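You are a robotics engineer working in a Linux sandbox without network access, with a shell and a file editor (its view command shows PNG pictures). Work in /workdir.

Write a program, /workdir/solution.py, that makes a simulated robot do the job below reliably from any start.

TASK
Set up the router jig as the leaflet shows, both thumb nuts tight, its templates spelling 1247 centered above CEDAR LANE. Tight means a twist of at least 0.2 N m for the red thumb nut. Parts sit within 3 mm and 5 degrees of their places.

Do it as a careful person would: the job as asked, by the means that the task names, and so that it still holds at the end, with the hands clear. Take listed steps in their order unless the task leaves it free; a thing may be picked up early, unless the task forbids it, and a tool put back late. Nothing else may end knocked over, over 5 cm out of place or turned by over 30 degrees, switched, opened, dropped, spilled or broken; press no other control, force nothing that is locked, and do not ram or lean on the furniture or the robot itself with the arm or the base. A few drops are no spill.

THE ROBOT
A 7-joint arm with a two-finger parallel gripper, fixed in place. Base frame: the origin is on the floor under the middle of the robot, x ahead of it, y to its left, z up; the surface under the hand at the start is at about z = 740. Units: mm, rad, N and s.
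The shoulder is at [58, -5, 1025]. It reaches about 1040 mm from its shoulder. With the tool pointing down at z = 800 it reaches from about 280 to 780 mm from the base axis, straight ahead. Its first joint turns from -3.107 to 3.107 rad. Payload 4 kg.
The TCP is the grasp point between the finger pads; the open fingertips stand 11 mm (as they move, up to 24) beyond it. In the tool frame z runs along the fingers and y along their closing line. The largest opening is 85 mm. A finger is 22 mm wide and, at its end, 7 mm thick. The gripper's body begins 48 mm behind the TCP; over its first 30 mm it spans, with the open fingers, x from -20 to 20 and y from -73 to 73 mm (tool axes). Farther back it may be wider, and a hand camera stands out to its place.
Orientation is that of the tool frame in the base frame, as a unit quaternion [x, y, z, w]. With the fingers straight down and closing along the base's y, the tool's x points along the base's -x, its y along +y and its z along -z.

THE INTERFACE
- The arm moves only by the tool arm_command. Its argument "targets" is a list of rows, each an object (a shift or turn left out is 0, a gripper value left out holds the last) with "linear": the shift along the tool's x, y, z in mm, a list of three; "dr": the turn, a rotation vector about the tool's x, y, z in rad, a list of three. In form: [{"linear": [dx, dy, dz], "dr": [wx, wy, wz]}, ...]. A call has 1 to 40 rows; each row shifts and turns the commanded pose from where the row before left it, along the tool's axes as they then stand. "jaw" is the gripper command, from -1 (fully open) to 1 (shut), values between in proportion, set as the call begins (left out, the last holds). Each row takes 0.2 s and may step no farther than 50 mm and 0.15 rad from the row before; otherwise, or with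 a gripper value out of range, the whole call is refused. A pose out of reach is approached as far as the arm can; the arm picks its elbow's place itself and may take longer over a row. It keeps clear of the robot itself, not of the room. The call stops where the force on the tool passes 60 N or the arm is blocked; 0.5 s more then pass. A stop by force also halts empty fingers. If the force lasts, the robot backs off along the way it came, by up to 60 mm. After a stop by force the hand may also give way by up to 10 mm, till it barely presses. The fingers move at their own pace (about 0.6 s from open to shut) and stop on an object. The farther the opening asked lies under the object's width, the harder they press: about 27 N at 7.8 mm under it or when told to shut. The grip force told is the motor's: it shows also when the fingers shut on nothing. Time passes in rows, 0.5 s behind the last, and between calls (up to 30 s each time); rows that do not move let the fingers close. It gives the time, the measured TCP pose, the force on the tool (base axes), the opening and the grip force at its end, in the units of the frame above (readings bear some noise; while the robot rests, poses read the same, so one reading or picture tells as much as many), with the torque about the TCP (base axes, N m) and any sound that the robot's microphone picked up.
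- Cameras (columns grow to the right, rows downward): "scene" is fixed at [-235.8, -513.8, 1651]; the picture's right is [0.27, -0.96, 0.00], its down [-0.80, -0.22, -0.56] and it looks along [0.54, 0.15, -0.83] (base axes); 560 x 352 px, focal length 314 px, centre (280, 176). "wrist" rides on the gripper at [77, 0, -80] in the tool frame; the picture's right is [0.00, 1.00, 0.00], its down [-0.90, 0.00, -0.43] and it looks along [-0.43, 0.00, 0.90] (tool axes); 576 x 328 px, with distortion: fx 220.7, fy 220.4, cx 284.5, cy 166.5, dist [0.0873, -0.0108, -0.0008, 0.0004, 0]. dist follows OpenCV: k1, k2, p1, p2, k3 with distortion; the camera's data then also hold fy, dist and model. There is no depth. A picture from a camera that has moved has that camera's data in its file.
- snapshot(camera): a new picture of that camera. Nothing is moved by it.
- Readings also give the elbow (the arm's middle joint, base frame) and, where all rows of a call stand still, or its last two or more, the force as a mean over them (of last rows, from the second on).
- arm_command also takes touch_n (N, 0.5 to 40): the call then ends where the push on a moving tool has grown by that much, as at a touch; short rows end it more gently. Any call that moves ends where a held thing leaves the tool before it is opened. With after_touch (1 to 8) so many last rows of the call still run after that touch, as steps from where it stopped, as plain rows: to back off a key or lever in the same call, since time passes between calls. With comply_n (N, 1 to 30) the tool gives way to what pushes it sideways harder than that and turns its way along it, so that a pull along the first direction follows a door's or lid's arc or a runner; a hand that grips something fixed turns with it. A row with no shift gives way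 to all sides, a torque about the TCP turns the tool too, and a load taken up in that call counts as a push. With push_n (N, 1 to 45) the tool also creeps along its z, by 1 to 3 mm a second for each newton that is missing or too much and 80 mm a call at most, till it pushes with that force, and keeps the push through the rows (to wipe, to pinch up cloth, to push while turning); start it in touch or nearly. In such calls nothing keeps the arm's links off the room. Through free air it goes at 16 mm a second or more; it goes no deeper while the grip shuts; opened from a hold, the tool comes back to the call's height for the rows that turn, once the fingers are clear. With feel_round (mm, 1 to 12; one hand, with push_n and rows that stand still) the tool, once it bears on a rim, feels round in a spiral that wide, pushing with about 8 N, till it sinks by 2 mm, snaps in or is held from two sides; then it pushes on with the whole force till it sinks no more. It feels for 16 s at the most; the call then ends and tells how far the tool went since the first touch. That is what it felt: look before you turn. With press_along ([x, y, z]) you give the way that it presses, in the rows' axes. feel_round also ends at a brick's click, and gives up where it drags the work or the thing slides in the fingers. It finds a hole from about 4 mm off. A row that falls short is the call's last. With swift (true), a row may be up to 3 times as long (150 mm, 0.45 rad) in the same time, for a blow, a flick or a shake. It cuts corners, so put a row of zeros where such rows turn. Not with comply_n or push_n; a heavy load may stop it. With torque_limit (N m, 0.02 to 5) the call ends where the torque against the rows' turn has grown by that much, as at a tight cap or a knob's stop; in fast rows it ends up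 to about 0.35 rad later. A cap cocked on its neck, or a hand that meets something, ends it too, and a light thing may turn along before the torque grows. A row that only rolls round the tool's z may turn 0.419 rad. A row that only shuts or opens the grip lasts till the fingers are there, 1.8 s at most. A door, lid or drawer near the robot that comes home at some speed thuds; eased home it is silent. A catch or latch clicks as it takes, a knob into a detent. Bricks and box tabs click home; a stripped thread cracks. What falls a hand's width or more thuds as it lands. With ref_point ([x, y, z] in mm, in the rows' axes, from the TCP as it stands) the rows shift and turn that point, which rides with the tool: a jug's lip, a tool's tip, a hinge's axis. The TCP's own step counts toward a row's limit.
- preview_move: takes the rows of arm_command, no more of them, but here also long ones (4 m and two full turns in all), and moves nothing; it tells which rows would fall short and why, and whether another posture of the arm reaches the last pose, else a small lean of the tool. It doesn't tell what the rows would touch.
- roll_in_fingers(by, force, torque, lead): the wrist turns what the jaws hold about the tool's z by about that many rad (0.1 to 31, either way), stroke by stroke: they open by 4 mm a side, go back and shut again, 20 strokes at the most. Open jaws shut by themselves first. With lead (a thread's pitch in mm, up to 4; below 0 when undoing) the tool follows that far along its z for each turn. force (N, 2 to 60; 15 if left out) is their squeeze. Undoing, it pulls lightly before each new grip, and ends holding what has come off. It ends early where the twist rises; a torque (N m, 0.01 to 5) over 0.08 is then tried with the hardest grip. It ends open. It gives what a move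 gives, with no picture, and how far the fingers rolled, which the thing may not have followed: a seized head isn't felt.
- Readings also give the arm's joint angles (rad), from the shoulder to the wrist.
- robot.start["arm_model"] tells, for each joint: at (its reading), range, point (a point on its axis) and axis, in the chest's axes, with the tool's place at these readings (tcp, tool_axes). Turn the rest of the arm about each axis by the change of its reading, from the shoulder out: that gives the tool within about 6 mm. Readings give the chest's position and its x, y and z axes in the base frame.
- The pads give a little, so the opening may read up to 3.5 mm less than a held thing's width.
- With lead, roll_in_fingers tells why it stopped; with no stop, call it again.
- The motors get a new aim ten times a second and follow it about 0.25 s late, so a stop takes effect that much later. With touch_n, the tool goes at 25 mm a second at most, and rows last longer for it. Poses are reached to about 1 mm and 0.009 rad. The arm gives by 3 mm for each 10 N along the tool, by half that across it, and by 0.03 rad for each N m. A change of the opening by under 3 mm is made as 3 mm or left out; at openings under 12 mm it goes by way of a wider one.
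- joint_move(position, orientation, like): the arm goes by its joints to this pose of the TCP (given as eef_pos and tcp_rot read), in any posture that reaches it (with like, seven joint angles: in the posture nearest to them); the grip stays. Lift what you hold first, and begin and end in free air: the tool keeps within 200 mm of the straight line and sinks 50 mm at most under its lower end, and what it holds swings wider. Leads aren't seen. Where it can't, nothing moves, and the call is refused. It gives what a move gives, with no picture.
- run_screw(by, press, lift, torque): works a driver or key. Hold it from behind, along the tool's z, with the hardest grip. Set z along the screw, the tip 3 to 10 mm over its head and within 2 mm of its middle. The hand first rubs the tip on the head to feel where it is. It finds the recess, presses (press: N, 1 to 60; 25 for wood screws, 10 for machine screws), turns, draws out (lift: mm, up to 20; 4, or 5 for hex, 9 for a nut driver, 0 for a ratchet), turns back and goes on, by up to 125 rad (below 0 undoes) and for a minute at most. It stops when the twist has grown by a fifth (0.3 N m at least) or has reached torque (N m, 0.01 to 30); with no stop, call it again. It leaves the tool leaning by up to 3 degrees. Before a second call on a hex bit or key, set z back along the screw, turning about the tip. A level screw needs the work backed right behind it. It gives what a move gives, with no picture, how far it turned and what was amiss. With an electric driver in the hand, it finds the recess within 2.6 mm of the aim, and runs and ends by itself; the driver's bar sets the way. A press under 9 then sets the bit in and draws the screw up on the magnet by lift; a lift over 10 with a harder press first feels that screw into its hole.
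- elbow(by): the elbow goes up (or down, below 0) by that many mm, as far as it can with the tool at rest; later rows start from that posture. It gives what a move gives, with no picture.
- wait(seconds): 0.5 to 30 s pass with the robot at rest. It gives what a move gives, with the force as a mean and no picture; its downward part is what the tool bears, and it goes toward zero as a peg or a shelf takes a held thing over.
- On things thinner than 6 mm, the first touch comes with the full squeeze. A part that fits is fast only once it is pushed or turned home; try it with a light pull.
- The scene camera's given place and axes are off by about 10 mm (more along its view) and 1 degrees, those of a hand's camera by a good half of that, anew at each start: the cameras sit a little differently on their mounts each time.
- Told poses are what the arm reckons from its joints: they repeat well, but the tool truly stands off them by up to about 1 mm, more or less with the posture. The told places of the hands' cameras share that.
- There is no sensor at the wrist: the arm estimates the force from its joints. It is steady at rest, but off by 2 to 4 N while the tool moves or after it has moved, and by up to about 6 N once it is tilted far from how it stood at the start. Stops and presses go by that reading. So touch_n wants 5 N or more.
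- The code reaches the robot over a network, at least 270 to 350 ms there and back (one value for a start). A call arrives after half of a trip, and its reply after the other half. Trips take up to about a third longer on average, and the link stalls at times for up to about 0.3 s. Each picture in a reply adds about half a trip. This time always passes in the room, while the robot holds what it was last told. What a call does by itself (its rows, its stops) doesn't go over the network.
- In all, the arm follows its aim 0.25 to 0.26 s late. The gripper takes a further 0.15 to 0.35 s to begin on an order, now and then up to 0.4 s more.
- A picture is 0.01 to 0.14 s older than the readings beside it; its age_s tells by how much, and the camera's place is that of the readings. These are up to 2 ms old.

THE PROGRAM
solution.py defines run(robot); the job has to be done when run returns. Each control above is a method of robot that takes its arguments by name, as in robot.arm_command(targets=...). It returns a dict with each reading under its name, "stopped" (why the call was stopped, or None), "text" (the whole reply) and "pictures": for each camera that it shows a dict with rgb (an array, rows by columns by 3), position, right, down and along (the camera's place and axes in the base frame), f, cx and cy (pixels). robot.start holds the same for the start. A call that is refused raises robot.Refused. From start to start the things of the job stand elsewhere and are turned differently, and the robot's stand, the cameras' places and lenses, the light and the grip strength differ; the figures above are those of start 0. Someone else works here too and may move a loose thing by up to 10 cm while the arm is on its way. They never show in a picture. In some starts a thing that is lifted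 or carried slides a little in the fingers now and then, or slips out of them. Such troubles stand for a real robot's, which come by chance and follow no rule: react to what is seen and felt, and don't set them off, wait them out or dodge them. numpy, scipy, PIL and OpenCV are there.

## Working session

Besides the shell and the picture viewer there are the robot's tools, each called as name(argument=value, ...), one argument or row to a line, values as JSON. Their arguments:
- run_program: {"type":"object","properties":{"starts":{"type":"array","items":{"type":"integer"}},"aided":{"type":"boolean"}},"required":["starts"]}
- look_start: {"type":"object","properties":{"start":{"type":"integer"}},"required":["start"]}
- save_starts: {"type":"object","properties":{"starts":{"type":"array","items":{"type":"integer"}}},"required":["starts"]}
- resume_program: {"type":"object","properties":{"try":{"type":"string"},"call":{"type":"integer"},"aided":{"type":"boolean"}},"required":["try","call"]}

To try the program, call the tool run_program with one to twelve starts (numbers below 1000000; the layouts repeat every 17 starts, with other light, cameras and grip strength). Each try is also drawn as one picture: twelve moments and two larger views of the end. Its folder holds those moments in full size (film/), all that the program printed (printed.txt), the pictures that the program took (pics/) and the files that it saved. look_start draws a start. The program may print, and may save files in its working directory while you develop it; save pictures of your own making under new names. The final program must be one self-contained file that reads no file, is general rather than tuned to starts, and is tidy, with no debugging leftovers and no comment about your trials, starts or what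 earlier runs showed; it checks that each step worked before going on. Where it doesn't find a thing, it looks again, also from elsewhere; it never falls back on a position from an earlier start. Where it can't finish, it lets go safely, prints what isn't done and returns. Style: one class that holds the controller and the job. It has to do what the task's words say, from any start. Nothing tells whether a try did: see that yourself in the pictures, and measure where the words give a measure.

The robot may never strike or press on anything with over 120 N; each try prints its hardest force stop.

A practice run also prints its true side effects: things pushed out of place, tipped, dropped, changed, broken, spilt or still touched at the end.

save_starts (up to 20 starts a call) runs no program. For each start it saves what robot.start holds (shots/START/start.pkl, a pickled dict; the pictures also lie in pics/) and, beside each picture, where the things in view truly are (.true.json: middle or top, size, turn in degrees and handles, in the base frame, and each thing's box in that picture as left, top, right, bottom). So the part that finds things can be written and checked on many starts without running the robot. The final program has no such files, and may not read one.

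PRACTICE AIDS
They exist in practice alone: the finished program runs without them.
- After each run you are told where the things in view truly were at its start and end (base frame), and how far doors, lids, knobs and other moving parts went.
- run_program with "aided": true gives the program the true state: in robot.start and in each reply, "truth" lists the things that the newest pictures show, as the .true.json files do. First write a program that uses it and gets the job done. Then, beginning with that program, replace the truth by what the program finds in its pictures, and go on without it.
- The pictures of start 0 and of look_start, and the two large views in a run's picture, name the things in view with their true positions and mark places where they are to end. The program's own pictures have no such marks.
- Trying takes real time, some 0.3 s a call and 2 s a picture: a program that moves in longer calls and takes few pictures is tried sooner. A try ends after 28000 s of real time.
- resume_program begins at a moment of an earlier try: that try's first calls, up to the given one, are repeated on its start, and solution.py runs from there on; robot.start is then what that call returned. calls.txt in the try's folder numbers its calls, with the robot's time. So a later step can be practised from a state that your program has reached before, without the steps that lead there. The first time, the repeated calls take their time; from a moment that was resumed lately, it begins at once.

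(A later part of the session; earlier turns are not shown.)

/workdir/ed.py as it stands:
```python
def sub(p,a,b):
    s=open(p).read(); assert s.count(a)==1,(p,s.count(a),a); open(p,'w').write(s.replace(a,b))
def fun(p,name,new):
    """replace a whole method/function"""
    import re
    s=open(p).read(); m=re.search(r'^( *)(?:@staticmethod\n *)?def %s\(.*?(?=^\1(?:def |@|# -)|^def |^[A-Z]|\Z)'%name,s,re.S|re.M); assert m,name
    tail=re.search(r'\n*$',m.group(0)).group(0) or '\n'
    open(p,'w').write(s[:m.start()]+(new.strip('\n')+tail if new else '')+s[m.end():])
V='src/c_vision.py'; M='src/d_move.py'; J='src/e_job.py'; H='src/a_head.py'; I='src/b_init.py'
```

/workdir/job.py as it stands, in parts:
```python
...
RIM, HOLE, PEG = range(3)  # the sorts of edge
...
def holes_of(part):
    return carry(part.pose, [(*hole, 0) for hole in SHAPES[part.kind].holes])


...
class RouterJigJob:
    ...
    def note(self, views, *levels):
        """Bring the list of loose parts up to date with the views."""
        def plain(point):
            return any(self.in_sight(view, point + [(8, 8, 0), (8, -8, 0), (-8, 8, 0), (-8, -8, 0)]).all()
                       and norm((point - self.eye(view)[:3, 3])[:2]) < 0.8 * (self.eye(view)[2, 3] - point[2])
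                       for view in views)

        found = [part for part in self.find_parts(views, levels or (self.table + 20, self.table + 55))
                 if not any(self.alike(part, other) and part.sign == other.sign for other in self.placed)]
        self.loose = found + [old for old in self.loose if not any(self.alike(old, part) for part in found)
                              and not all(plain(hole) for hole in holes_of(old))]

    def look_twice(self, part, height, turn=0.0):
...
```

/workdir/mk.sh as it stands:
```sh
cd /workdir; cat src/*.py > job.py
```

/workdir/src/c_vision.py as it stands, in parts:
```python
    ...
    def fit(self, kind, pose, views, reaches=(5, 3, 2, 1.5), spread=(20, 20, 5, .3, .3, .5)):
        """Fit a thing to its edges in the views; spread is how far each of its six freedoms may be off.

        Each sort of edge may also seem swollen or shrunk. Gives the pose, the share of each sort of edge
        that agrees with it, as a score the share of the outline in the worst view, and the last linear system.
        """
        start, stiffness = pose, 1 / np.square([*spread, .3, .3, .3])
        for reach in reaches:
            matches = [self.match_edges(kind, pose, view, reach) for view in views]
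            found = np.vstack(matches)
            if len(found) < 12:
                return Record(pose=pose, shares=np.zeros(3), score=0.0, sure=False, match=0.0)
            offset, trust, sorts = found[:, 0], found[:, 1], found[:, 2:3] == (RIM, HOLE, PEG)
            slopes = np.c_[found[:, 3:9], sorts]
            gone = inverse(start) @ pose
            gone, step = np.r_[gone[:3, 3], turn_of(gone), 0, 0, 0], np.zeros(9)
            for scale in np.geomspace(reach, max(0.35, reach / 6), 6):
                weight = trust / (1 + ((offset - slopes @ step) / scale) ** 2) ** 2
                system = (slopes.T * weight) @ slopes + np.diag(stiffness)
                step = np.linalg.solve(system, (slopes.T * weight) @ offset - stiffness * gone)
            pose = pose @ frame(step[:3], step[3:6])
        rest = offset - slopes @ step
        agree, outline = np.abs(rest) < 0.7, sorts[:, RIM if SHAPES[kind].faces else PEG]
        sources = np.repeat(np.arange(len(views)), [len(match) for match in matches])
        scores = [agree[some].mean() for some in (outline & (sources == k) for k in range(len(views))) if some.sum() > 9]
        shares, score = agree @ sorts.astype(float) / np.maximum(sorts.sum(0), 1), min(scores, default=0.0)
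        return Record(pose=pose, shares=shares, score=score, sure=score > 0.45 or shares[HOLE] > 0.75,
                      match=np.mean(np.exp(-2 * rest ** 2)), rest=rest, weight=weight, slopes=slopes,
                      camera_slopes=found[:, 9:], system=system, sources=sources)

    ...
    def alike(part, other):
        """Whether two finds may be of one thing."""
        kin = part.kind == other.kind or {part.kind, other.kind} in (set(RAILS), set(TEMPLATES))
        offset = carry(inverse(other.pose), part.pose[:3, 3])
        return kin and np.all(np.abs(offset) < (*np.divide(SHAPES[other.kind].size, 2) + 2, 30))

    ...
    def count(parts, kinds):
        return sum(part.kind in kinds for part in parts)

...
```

```bash
cd /workdir && python - <<'EOF'
from ed import *
sub(H,'''RIM, HOLE, PEG''','''STOCK = {"wide rail": 1, "narrow rail": 2, "clamp bar": 2, "thumb nut": 2}
RIM, HOLE, PEG''')
sub(M,'''        self.loose = found + [old for old in self.loose if not any(self.alike(old, part) for part in found)
                              and not all(plain(hole) for hole in holes_of(old))]
''','''        parts = found + [old for old in self.loose if not any(self.alike(old, part) for part in found)
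                         and not all(plain(hole) for hole in holes_of(old))]
        self.loose = [part for k, part in enumerate(parts)
                      if self.count(parts[:k] + self.placed, [part.kind]) < STOCK.get(part.kind, np.inf)]
''')
EOF
sh mk.sh; python -c "import job"
```

```text
(no output)
```

run_program(
  starts=[202,203,204,205,207,210,213,214],
)

```text
start 202: the program ran to its end; ended at 1976 s after 709 calls; force stops 0; side effects: none; picture: runs/023_start202/film.png
truly, at the start (base frame, mm): router jig bed middle [467.0, -357.0, 775.0], turned -135.0 degrees; narrow pin rail middle [289.0, -204.0, 764.0], turned -133.0 degrees; wide pin rail middle [326.0, -239.0, 764.0], turned -133.0 degrees; narrow pin rail middle [364.0, -274.0, 764.0], turned -133.0 degrees; clamp bar middle [852.0, -101.0, 753.0], turned 149.0 degrees; clamp bar middle [238.0, -711.0, 753.0], turned -64.0 degrees; number one template middle [668.0, -38.0, 753.0], turned -133.0 degrees; number two template middle [311.0, -616.0, 753.0], turned -79.0 degrees; number four template middle [541.0, -6.0, 753.0], turned 166.0 degrees; number seven template middle [101.0, -587.0, 753.0], turned -134.0 degrees; letter c template middle [83.0, -487.0, 753.0], turned -134.0 degrees; letter e template middle [611.0, 108.0, 750.0], turned 56.0 degrees; letter d template middle [203.0, -603.0, 753.0], turned -24.0 degrees; letter a template middle [677.0, -152.0, 753.0], turned -54.0 degrees; letter r template middle [124.0, -444.0, 753.0], turned -134.0 degrees; letter l template middle [608.0, 18.0, 753.0], turned -133.0 degrees
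truly, at the end (base frame, mm): router jig bed middle [468.0, -357.0, 775.0], turned -135.0 degrees; narrow pin rail middle [425.0, -314.0, 787.0], turned -135.0 degrees; wide pin rail middle [468.0, -357.0, 787.0], turned -135.0 degrees; narrow pin rail middle [510.0, -399.0, 787.0], turned -135.0 degrees; clamp bar middle [613.0, -212.0, 794.0], turned 45.0 degrees; clamp bar middle [322.0, -502.0, 794.0], turned -135.0 degrees; number one template middle [533.0, -345.0, 794.0], turned -135.0 degrees; number two template middle [507.0, -372.0, 794.0], turned -135.0 degrees; number four template middle [482.0, -397.0, 794.0], turned -135.0 degrees; number seven template middle [457.0, -422.0, 794.0], turned -135.0 degrees; letter c template middle [555.0, -215.0, 794.0], turned -135.0 degrees; letter e template middle [530.0, -241.0, 794.0], turned -135.0 degrees; letter d template middle [504.0, -266.0, 794.0], turned -135.0 degrees; letter a template middle [377.0, -394.0, 794.0], turned -135.0 degrees; letter r template middle [454.0, -317.0, 794.0], turned -135.0 degrees; letter l template middle [402.0, -368.0, 794.0], turned -135.0 degrees
The jig is set up: 1247 above CEDAR LANE, both nuts tight.

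start 203: the program ran to its end; ended at 2150 s after 846 calls; force stops 0; side effects: none; picture: runs/023_start203/film.png
truly, at the start (base frame, mm): router jig bed middle [538.0, -357.0, 775.0], turned -135.0 degrees; narrow pin rail middle [372.0, -191.0, 764.0], turned -135.0 degrees; wide pin rail middle [408.0, -227.0, 764.0], turned -135.0 degrees; narrow pin rail middle [510.0, -217.0, 762.0], turned -136.0 degrees; clamp bar middle [834.0, -151.0, 753.0], turned 135.0 degrees; clamp bar middle [369.0, -671.0, 749.0], turned 135.0 degrees; number one template middle [723.0, -40.0, 753.0], turned -135.0 degrees; number two template middle [264.0, -504.0, 753.0], turned -137.0 degrees; number four template middle [597.0, -44.0, 753.0], turned 46.0 degrees; number seven template middle [175.0, -609.0, 753.0], turned -138.0 degrees; letter c template middle [164.0, -486.0, 753.0], turned -137.0 degrees; letter e template middle [744.0, 89.0, 750.0], turned -148.0 degrees; letter d template middle [314.0, -586.0, 753.0], turned -64.0 degrees; letter a template middle [740.0, -142.0, 753.0], turned -135.0 degrees; letter r template middle [207.0, -445.0, 753.0], turned -137.0 degrees; letter l template middle [650.0, 69.0, 753.0], turned -117.0 degrees
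truly, at the end (base frame, mm): router jig bed middle [538.0, -357.0, 775.0], turned -135.0 degrees; narrow pin rail middle [495.0, -315.0, 787.0], turned -135.0 degrees; wide pin rail middle [539.0, -357.0, 787.0], turned -135.0 degrees; narrow pin rail middle [581.0, -399.0, 787.0], turned -135.0 degrees; clamp bar middle [683.0, -212.0, 794.0], turned 45.0 degrees; clamp bar middle [394.0, -503.0, 794.0], turned -135.0 degrees; number one template middle [603.0, -346.0, 794.0], turned -135.0 degrees; number two template middle [578.0, -372.0, 794.0], turned -135.0 degrees; number four template middle [552.0, -397.0, 794.0], turned -135.0 degrees; number seven template middle [527.0, -422.0, 794.0], turned -135.0 degrees; letter c template middle [626.0, -216.0, 794.0], turned -135.0 degrees; letter e template middle [600.0, -241.0, 794.0], turned -133.0 degrees; letter d template middle [575.0, -266.0, 794.0], turned -135.0 degrees; letter a template middle [549.0, -292.0, 794.0], turned -135.0 degrees; letter r template middle [524.0, -317.0, 794.0], turned -135.0 degrees; letter l template middle [473.0, -368.0, 794.0], turned -135.0 degrees
The jig is set up: 1247 above CEDAR LANE, both nuts tight.

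start 204: the program ran to its end; ended at 1716 s after 640 calls; force stops 0; side effects: none; picture: runs/023_start204/film.png
truly, at the start (base frame, mm): router jig bed middle [397.0, -357.0, 775.0], turned -135.0 degrees; narrow pin rail middle [231.0, -191.0, 764.0], turned -135.0 degrees; wide pin rail middle [267.0, -227.0, 764.0], turned -135.0 degrees; narrow pin rail middle [303.0, -263.0, 764.0], turned -135.0 degrees; clamp bar middle [692.0, -151.0, 753.0], turned 135.0 degrees; clamp bar middle [186.0, -658.0, 753.0], turned 137.0 degrees; number one template middle [582.0, -40.0, 753.0], turned -135.0 degrees; number two template middle [113.0, -508.0, 753.0], turned -133.0 degrees; number four template middle [455.0, -37.0, 753.0], turned 155.0 degrees; number seven template middle [31.0, -596.0, 753.0], turned -133.0 degrees; letter c template middle [29.0, -500.0, 753.0], turned 46.0 degrees; letter e template middle [566.0, 60.0, 753.0], turned -135.0 degrees; letter d template middle [153.0, -594.0, 753.0], turned -78.0 degrees; letter a template middle [598.0, -141.0, 753.0], turned -135.0 degrees; letter r template middle [53.0, -452.0, 753.0], turned -133.0 degrees; letter l template middle [487.0, 57.0, 751.0], turned -159.0 degrees
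truly, at the end (base frame, mm): router jig bed middle [396.0, -357.0, 775.0], turned -135.0 degrees; narrow pin rail middle [354.0, -314.0, 787.0], turned -135.0 degrees; wide pin rail middle [397.0, -356.0, 787.0], turned -135.0 degrees; narrow pin rail middle [439.0, -399.0, 787.0], turned -135.0 degrees; clamp bar middle [542.0, -212.0, 794.0], turned 45.0 degrees; clamp bar middle [252.0, -502.0, 794.0], turned -135.0 degrees; number one template middle [462.0, -345.0, 794.0], turned -135.0 degrees; number two template middle [436.0, -371.0, 794.0], turned -136.0 degrees; number four template middle [411.0, -397.0, 794.0], turned -135.0 degrees; number seven template middle [385.0, -422.0, 794.0], turned -135.0 degrees; letter c template middle [483.0, -215.0, 794.0], turned -135.0 degrees; letter e template middle [458.0, -241.0, 794.0], turned -135.0 degrees; letter d template middle [432.0, -266.0, 794.0], turned -135.0 degrees; letter a template middle [407.0, -292.0, 794.0], turned -135.0 degrees; letter r template middle [382.0, -317.0, 794.0], turned -135.0 degrees; letter l template middle [331.0, -368.0, 794.0], turned -135.0 degrees
The jig is set up: 1247 above CEDAR LANE, both nuts tight.

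start 205: the program ran to its end; ended at 2150 s after 788 calls; force stops 0; side effects: none; picture: runs/023_start205/film.png
truly, at the start (base frame, mm): router jig bed middle [483.0, 78.0, 775.0], turned -90.0 degrees; narrow pin rail middle [258.0, 82.0, 764.0], turned -90.0 degrees; wide pin rail middle [309.0, 83.0, 764.0], turned -90.0 degrees; narrow pin rail middle [360.0, 83.0, 764.0], turned -90.0 degrees; clamp bar middle [554.0, 541.0, 752.0], turned -177.0 degrees; clamp bar middle [546.0, -288.0, 753.0], turned 178.0 degrees; number one template middle [390.0, 433.0, 753.0], turned -90.0 degrees; number two template middle [406.0, -222.0, 753.0], turned 97.0 degrees; number four template middle [308.0, 373.0, 753.0], turned -90.0 degrees; number seven template middle [504.0, -293.0, 753.0], turned -4.0 degrees; letter c template middle [299.0, -243.0, 753.0], turned -158.0 degrees; letter e template middle [289.0, 537.0, 751.0], turned -66.0 degrees; letter d template middle [475.0, -225.0, 753.0], turned -92.0 degrees; letter a template middle [473.0, 373.0, 753.0], turned -90.0 degrees; letter r template middle [381.0, -347.0, 753.0], turned -57.0 degrees; letter l template middle [308.0, 433.0, 753.0], turned -90.0 degrees
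truly, at the end (base frame, mm): router jig bed middle [483.0, 78.0, 775.0], turned -90.0 degrees; narrow pin rail middle [542.0, 79.0, 787.0], turned -90.0 degrees; wide pin rail middle [484.0, 78.0, 787.0], turned -90.0 degrees; narrow pin rail middle [424.0, 78.0, 787.0], turned -90.0 degrees; clamp bar middle [483.0, 283.0, 794.0], turned -90.0 degrees; clamp bar middle [482.0, -127.0, 794.0], turned -90.0 degrees; number one template middle [521.0, 132.0, 794.0], turned -89.0 degrees; number two template middle [521.0, 96.0, 794.0], turned -90.0 degrees; number four template middle [521.0, 60.0, 794.0], turned -90.0 degrees; number seven template middle [521.0, 24.0, 794.0], turned -90.0 degrees; letter c template middle [445.0, 239.0, 794.0], turned -90.0 degrees; letter e template middle [445.0, 203.0, 794.0], turned -89.0 degrees; letter d template middle [446.0, 168.0, 794.0], turned -90.0 degrees; letter a template middle [445.0, 132.0, 794.0], turned -90.0 degrees; letter r template middle [445.0, 95.0, 794.0], turned -90.0 degrees; letter l template middle [446.0, 23.0, 794.0], turned -90.0 degrees
The jig is set up: 1247 above CEDAR LANE, both nuts tight.

start 207: the program ran to its end; ended at 1797 s after 679 calls; force stops 0; side effects: none; picture: runs/023_start207/film.png
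truly, at the start (base frame, mm): router jig bed middle [397.0, -357.0, 775.0], turned -135.0 degrees; narrow pin rail middle [214.0, -197.0, 764.0], turned -132.0 degrees; wide pin rail middle [252.0, -231.0, 764.0], turned -132.0 degrees; narrow pin rail middle [290.0, -265.0, 764.0], turned -132.0 degrees; clamp bar middle [692.0, -151.0, 753.0], turned 135.0 degrees; clamp bar middle [204.0, -688.0, 752.0], turned 115.0 degrees; number one template middle [582.0, -40.0, 753.0], turned -135.0 degrees; number two template middle [122.0, -500.0, 753.0], turned -135.0 degrees; number four template middle [482.0, -25.0, 753.0], turned -135.0 degrees; number seven template middle [-9.0, -567.0, 753.0], turned -31.0 degrees; letter c template middle [22.0, -484.0, 753.0], turned -135.0 degrees; letter e template middle [589.0, 71.0, 753.0], turned -55.0 degrees; letter d template middle [163.0, -600.0, 753.0], turned 41.0 degrees; letter a template middle [591.0, -149.0, 753.0], turned -67.0 degrees; letter r template middle [64.0, -442.0, 753.0], turned -135.0 degrees; letter l template middle [489.0, 55.0, 752.0], turned 49.0 degrees
truly, at the end (base frame, mm): router jig bed middle [397.0, -357.0, 775.0], turned -135.0 degrees; narrow pin rail middle [354.0, -315.0, 787.0], turned -135.0 degrees; wide pin rail middle [397.0, -358.0, 787.0], turned -135.0 degrees; narrow pin rail middle [439.0, -399.0, 787.0], turned -135.0 degrees; clamp bar middle [542.0, -212.0, 794.0], turned 45.0 degrees; clamp bar middle [252.0, -502.0, 794.0], turned 45.0 degrees; number one template middle [462.0, -346.0, 794.0], turned -135.0 degrees; number two template middle [437.0, -372.0, 794.0], turned -135.0 degrees; number four template middle [411.0, -398.0, 794.0], turned -135.0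 degrees; number seven template middle [385.0, -422.0, 794.0], turned -135.0 degrees; letter c template middle [484.0, -216.0, 794.0], turned -135.0 degrees; letter e template middle [459.0, -241.0, 794.0], turned -135.0 degrees; letter d template middle [433.0, -267.0, 794.0], turned -135.0 degrees; letter a template middle [407.0, -292.0, 794.0], turned -135.0 degrees; letter r template middle [382.0, -317.0, 794.0], turned -135.0 degrees; letter l template middle [332.0, -369.0, 794.0], turned -135.0 degrees
The jig is set up: 1247 above CEDAR LANE, both nuts tight.

start 210: the program ran to its end; ended at 1921 s after 741 calls; force stops 0; side effects: none; picture: runs/023_start210/film.png
truly, at the start (base frame, mm): router jig bed middle [413.0, -365.0, 775.0], turned -135.0 degrees; narrow pin rail middle [213.0, -198.0, 764.0], turned -136.0 degrees; wide pin rail middle [248.0, -234.0, 764.0], turned -136.0 degrees; narrow pin rail middle [284.0, -271.0, 764.0], turned -136.0 degrees; clamp bar middle [755.0, -112.0, 753.0], turned -74.0 degrees; clamp bar middle [190.0, -653.0, 753.0], turned 135.0 degrees; number one template middle [582.0, -40.0, 753.0], turned -135.0 degrees; number two template middle [122.0, -500.0, 753.0], turned -135.0 degrees; number four template middle [432.0, -32.0, 751.0], turned 40.0 degrees; number seven template middle [0.0, -561.0, 753.0], turned -126.0 degrees; letter c template middle [22.0, -484.0, 753.0], turned -135.0 degrees; letter e template middle [561.0, 107.0, 753.0], turned 131.0 degrees; letter d template middle [50.0, -620.0, 753.0], turned 148.0 degrees; letter a template middle [598.0, -142.0, 753.0], turned -135.0 degrees; letter r template middle [64.0, -442.0, 753.0], turned -135.0 degrees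; letter l template middle [482.0, 18.0, 753.0], turned 175.0 degrees
truly, at the end (base frame, mm): router jig bed middle [413.0, -365.0, 775.0], turned -135.0 degrees; narrow pin rail middle [371.0, -322.0, 787.0], turned -135.0 degrees; wide pin rail middle [413.0, -365.0, 787.0], turned -135.0 degrees; narrow pin rail middle [455.0, -406.0, 787.0], turned -135.0 degrees; clamp bar middle [558.0, -219.0, 794.0], turned -135.0 degrees; clamp bar middle [269.0, -511.0, 794.0], turned -134.0 degrees; number one template middle [478.0, -353.0, 794.0], turned -135.0 degrees; number two template middle [454.0, -378.0, 794.0], turned -135.0 degrees; number four template middle [427.0, -404.0, 794.0], turned -135.0 degrees; number seven template middle [402.0, -430.0, 794.0], turned -135.0 degrees; letter c template middle [500.0, -223.0, 794.0], turned -135.0 degrees; letter e template middle [475.0, -248.0, 794.0], turned -135.0 degrees; letter d template middle [450.0, -273.0, 794.0], turned -135.0 degrees; letter a template middle [323.0, -401.0, 794.0], turned -135.0 degrees; letter r template middle [399.0, -324.0, 794.0], turned -135.0 degrees; letter l template middle [348.0, -375.0, 794.0], turned -135.0 degrees
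The jig is set up: 1247 above CEDAR LANE, both nuts tight.

start 213: the program ran to its end; ended at 1991 s after 774 calls; force stops 0; side effects: none; picture: runs/023_start213/film.png
truly, at the start (base frame, mm): router jig bed middle [326.0, -428.0, 775.0], turned -135.0 degrees; narrow pin rail middle [140.0, -270.0, 764.0], turned -134.0 degrees; wide pin rail middle [177.0, -305.0, 764.0], turned -134.0 degrees; narrow pin rail middle [214.0, -340.0, 764.0], turned -134.0 degrees; clamp bar middle [621.0, -221.0, 753.0], turned 135.0 degrees; clamp bar middle [174.0, -720.0, 752.0], turned 95.0 degrees; number one template middle [511.0, -111.0, 753.0], turned -135.0 degrees; number two template middle [51.0, -571.0, 753.0], turned -135.0 degrees; number four template middle [411.0, -96.0, 753.0], turned -135.0 degrees; number seven template middle [-33.0, -655.0, 753.0], turned -135.0 degrees; letter c template middle [-49.0, -555.0, 753.0], turned -135.0 degrees; letter e template middle [496.0, -11.0, 753.0], turned -135.0 degrees; letter d template middle [72.0, -788.0, 753.0], turned 41.0 degrees; letter a template middle [527.0, -212.0, 753.0], turned -135.0 degrees; letter r template middle [-31.0, -497.0, 753.0], turned 37.0 degrees; letter l template middle [417.0, -10.0, 751.0], turned -116.0 degrees
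truly, at the end (base frame, mm): router jig bed middle [326.0, -428.0, 775.0], turned -135.0 degrees; narrow pin rail middle [284.0, -385.0, 787.0], turned -135.0 degrees; wide pin rail middle [325.0, -428.0, 787.0], turned -135.0 degrees; narrow pin rail middle [369.0, -470.0, 787.0], turned -135.0 degrees; clamp bar middle [472.0, -283.0, 794.0], turned 45.0 degrees; clamp bar middle [181.0, -573.0, 794.0], turned -135.0 degrees; number one template middle [391.0, -416.0, 794.0], turned -135.0 degrees; number two template middle [366.0, -442.0, 794.0], turned -135.0 degrees; number four template middle [340.0, -467.0, 794.0], turned -135.0 degrees; number seven template middle [315.0, -493.0, 794.0], turned -135.0 degrees; letter c template middle [414.0, -286.0, 794.0], turned -135.0 degrees; letter e template middle [387.0, -311.0, 794.0], turned -135.0 degrees; letter d template middle [362.0, -337.0, 794.0], turned -135.0 degrees; letter a template middle [235.0, -464.0, 794.0], turned -135.0 degrees; letter r template middle [312.0, -388.0, 794.0], turned -135.0 degrees; letter l template middle [260.0, -438.0, 794.0], turned -135.0 degrees
The jig is set up: 1247 above CEDAR LANE, both nuts tight.

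start 214: the program ran to its end; ended at 1696 s after 640 calls; force stops 0; side effects: none; picture: runs/023_start214/film.png
truly, at the start (base frame, mm): router jig bed middle [432.0, -393.0, 775.0], turned -135.0 degrees; narrow pin rail middle [279.0, -218.0, 764.0], turned -137.0 degrees; wide pin rail middle [314.0, -256.0, 764.0], turned -137.0 degrees; narrow pin rail middle [348.0, -293.0, 764.0], turned -137.0 degrees; clamp bar middle [774.0, -191.0, 752.0], turned -100.0 degrees; clamp bar middle [260.0, -693.0, 753.0], turned 156.0 degrees; number one template middle [617.0, -76.0, 753.0], turned -135.0 degrees; number two template middle [174.0, -539.0, 753.0], turned 126.0 degrees; number four template middle [473.0, -23.0, 750.0], turned 160.0 degrees; number seven template middle [73.0, -620.0, 753.0], turned -135.0 degrees; letter c template middle [57.0, -520.0, 753.0], turned -135.0 degrees; letter e template middle [613.0, 73.0, 751.0], turned 124.0 degrees; letter d template middle [216.0, -594.0, 753.0], turned -135.0 degrees; letter a template middle [634.0, -177.0, 753.0], turned -135.0 degrees; letter r template middle [100.0, -477.0, 753.0], turned -135.0 degrees; letter l template middle [559.0, -18.0, 753.0], turned -135.0 degrees
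truly, at the end (base frame, mm): router jig bed middle [432.0, -393.0, 775.0], turned -135.0 degrees; narrow pin rail middle [390.0, -350.0, 787.0], turned -135.0 degrees; wide pin rail middle [432.0, -393.0, 787.0], turned -135.0 degrees; narrow pin rail middle [474.0, -435.0, 787.0], turned -135.0 degrees; clamp bar middle [576.0, -248.0, 794.0], turned -135.0 degrees; clamp bar middle [287.0, -538.0, 794.0], turned 45.0 degrees; number one template middle [497.0, -381.0, 794.0], turned -135.0 degrees; number two template middle [472.0, -407.0, 794.0], turned -135.0 degrees; number four template middle [447.0, -432.0, 794.0], turned -135.0 degrees; number seven template middle [421.0, -458.0, 794.0], turned -135.0 degrees; letter c template middle [520.0, -251.0, 794.0], turned -135.0 degrees; letter e template middle [494.0, -277.0, 794.0], turned -136.0 degrees; letter d template middle [469.0, -302.0, 794.0], turned -135.0 degrees; letter a template middle [341.0, -429.0, 794.0], turned -135.0 degrees; letter r template middle [418.0, -353.0, 794.0], turned -135.0 degrees; letter l template middle [367.0, -403.0, 794.0], turned -135.0 degrees
The jig is set up: 1247 above CEDAR LANE, both nuts tight.
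```

```bash
cd /workdir; ls; cat sm.sh lv.sh lg.sh; ./sm.sh 023
```

```text
__pycache__
an.py
cal1.pkl
cal1.py
cal2.py
dev.py
ed.py
geo.py
glyphs.pkl
harness.py
job.py
lg.sh
lv.sh
m1.py
m2.py
m3.py
m4.py
mk.sh
mkset.py
pics
runs
sheet.py
shots
show.py
sm.sh
solution.py
src
start0
t1.py
t10.py
t11.py
t12.py
t13.py
t14.py
t15.py
t16.py
t17.py
t18.py
t19.py
t2.py
t20.py
t21.py
t22.py
t23.py
t24.py
t25.py
t26.py
t27.py
t28.py
t29.py
t3.py
t30.py
t31.py
t32.py
t33.py
t34.py
t4.py
t5.py
t6.py
t7.py
t8.py
t9.py
tl.py
v
#!/bin/sh
# sm.sh NNN : one-line summary + failures of each run in the batch
cd /workdir/runs
for d in $1_start*; do n=${d#*start}
echo "== $d L$((n%17)) $(grep CHECKPOINT $d/log.txt | tail -1 | cut -d' ' -f2,5,7) sim $(tail -1 $d/calls.txt | cut -d' ' -f2) feel $(grep -c '> feel_round' $d/log.txt) aside $(grep -c '> set_aside' $d/log.txt) around $(grep -c '> look_around' $d/log.txt): $(tail -1 $d/printed.txt | cut -c1-150)"
awk '/CHECKPOINT.*install/{cur=$4" "$5; ck=$2} /^ *#[0-9]/{c=$1} /FAILED/{sub(/^ */,""); sub(/FAILED in [a-z_]* : /,""); k=c; if(k!=last) print "    ck" ck, cur, c, $0; last=k}' $d/log.txt | head -${2:-8}
done
#!/bin/sh
# lv.sh RUN FROM TO [width]: log between two call numbers, terse
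awk -v a=$2 -v b=$3 '/^ *#[0-9]+ /{c=substr($1,2)+0} c>=a && c<=b' /workdir/runs/$1/log.txt | sed -E "s/^ *//; s/shares=/s/; s/ target=.*//; s/ q3 .*//; s/ T\[[^]]*\]//; s/arm_command/ac/; s/; the commanded pose is now the measured one//; s/'//g" | grep -v -E "^(< note|> note|> measure|< measure|> locate|#[0-9]+ snap|> settle|< settle|> find|> plan|> pick|> approach|> line_up|> check_grip|> insert|> install|CHECKPOINT|> lower|> release|> turn_nut|FAILED in (update|locate|approach|line_up|check_grip))" | cut -c1-${4:-150}
#!/bin/sh
# lg.sh RUN [regex]: terse log
grep -E "${2:-CHECKPOINT.*(set_on|install|screw|end)|FAILED|TEXT|< check_grip|< measure|NUT|Error|< plan|> feel}" /workdir/runs/$1/log.txt | sed 's/^ *//; s/shares=/s/; s/ swell=\[[^]]*\]//; s/ target=.*//' | cut -c1-${3:-170}
== 023_start202 L15 709 1849s 245s sim 1975.9 feel 0 aside 0 around 3: The jig is set up: 1247 above CEDAR LANE, both nuts tight.
    ck41 [<wide rail>] #57 a move was stopped: stopped in row 12: the held thing left the tool; the commanded pose is now the measured one
    ck227 [<thumb nut>] #239 it is no longer where it was
    ck513 [<letter D>] #526 a move was stopped: the held thing left the tool; the commanded pose is now the measured one
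== 023_start203 L16 846 1944s 127s sim 2149.6 feel 3 aside 0 around 1: The jig is set up: 1247 above CEDAR LANE, both nuts tight.
    ck157 [<clamp bar>] #189 the fingers did not close on it
    ck157 [<clamp bar>] #200 the fingers met something
    ck157 [<clamp bar>] #214 the fingers met something
    ck157 [<clamp bar>] #228 the fingers met something
    ck157 [<clamp bar>] #242 the fingers met something
    ck157 [<clamp bar>] #256 the fingers met something
    ck157 [<clamp bar>] #270 the fingers met something
    ck157 [<clamp bar>] #284 the fingers met something
== 023_start204 L0 640 1639s 100s sim 1716.2 feel 2 aside 0 around 2: The jig is set up: 1247 above CEDAR LANE, both nuts tight.
    ck311 [<digit 1>] #325 a move was stopped: stopped in row 1: the held thing left the tool; the commanded pose is now the measured one
    ck334 [<digit 2>] #348 a move was stopped: stopped in row 2: the held thing left the tool; the commanded pose is now the measured one
== 023_start205 L1 788 1928s 106s sim 2150.3 feel 10 aside 0 around 1: The jig is set up: 1247 above CEDAR LANE, both nuts tight.
    ck689 [<letter N>] #698 it is not seen under the hand
    ck689 [<letter N>] #712 it is no longer where it was
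== 023_start207 L3 679 1588s 89s sim 1796.5 feel 0 aside 0 around 1: The jig is set up: 1247 above CEDAR LANE, both nuts tight.
    ck130 [<clamp bar>] #137 it is not seen under the hand
    ck130 [<clamp bar>] #151 it is no longer where it was
== 023_start210 L6 741 1770s 112s sim 1920.4 feel 3 aside 2 around 0: The jig is set up: 1247 above CEDAR LANE, both nuts tight.
== 023_start213 L9 774 1861s 121s sim 1990.5 feel 3 aside 0 around 3: The jig is set up: 1247 above CEDAR LANE, both nuts tight.
    ck239 [<thumb nut>] #247 it is not seen under the hand
    ck239 [<thumb nut>] #262 it is no longer where it was
    ck310 [<digit 1>] #326 a move was stopped: the held thing left the tool; the commanded pose is now the measured one
    ck508 [<letter D>] #522 a move was stopped: the held thing left the tool; the commanded pose is now the measured one
== 023_start214 L10 640 1578s 94s sim 1695.5 feel 2 aside 0 around 0: The jig is set up: 1247 above CEDAR LANE, both nuts tight.
```

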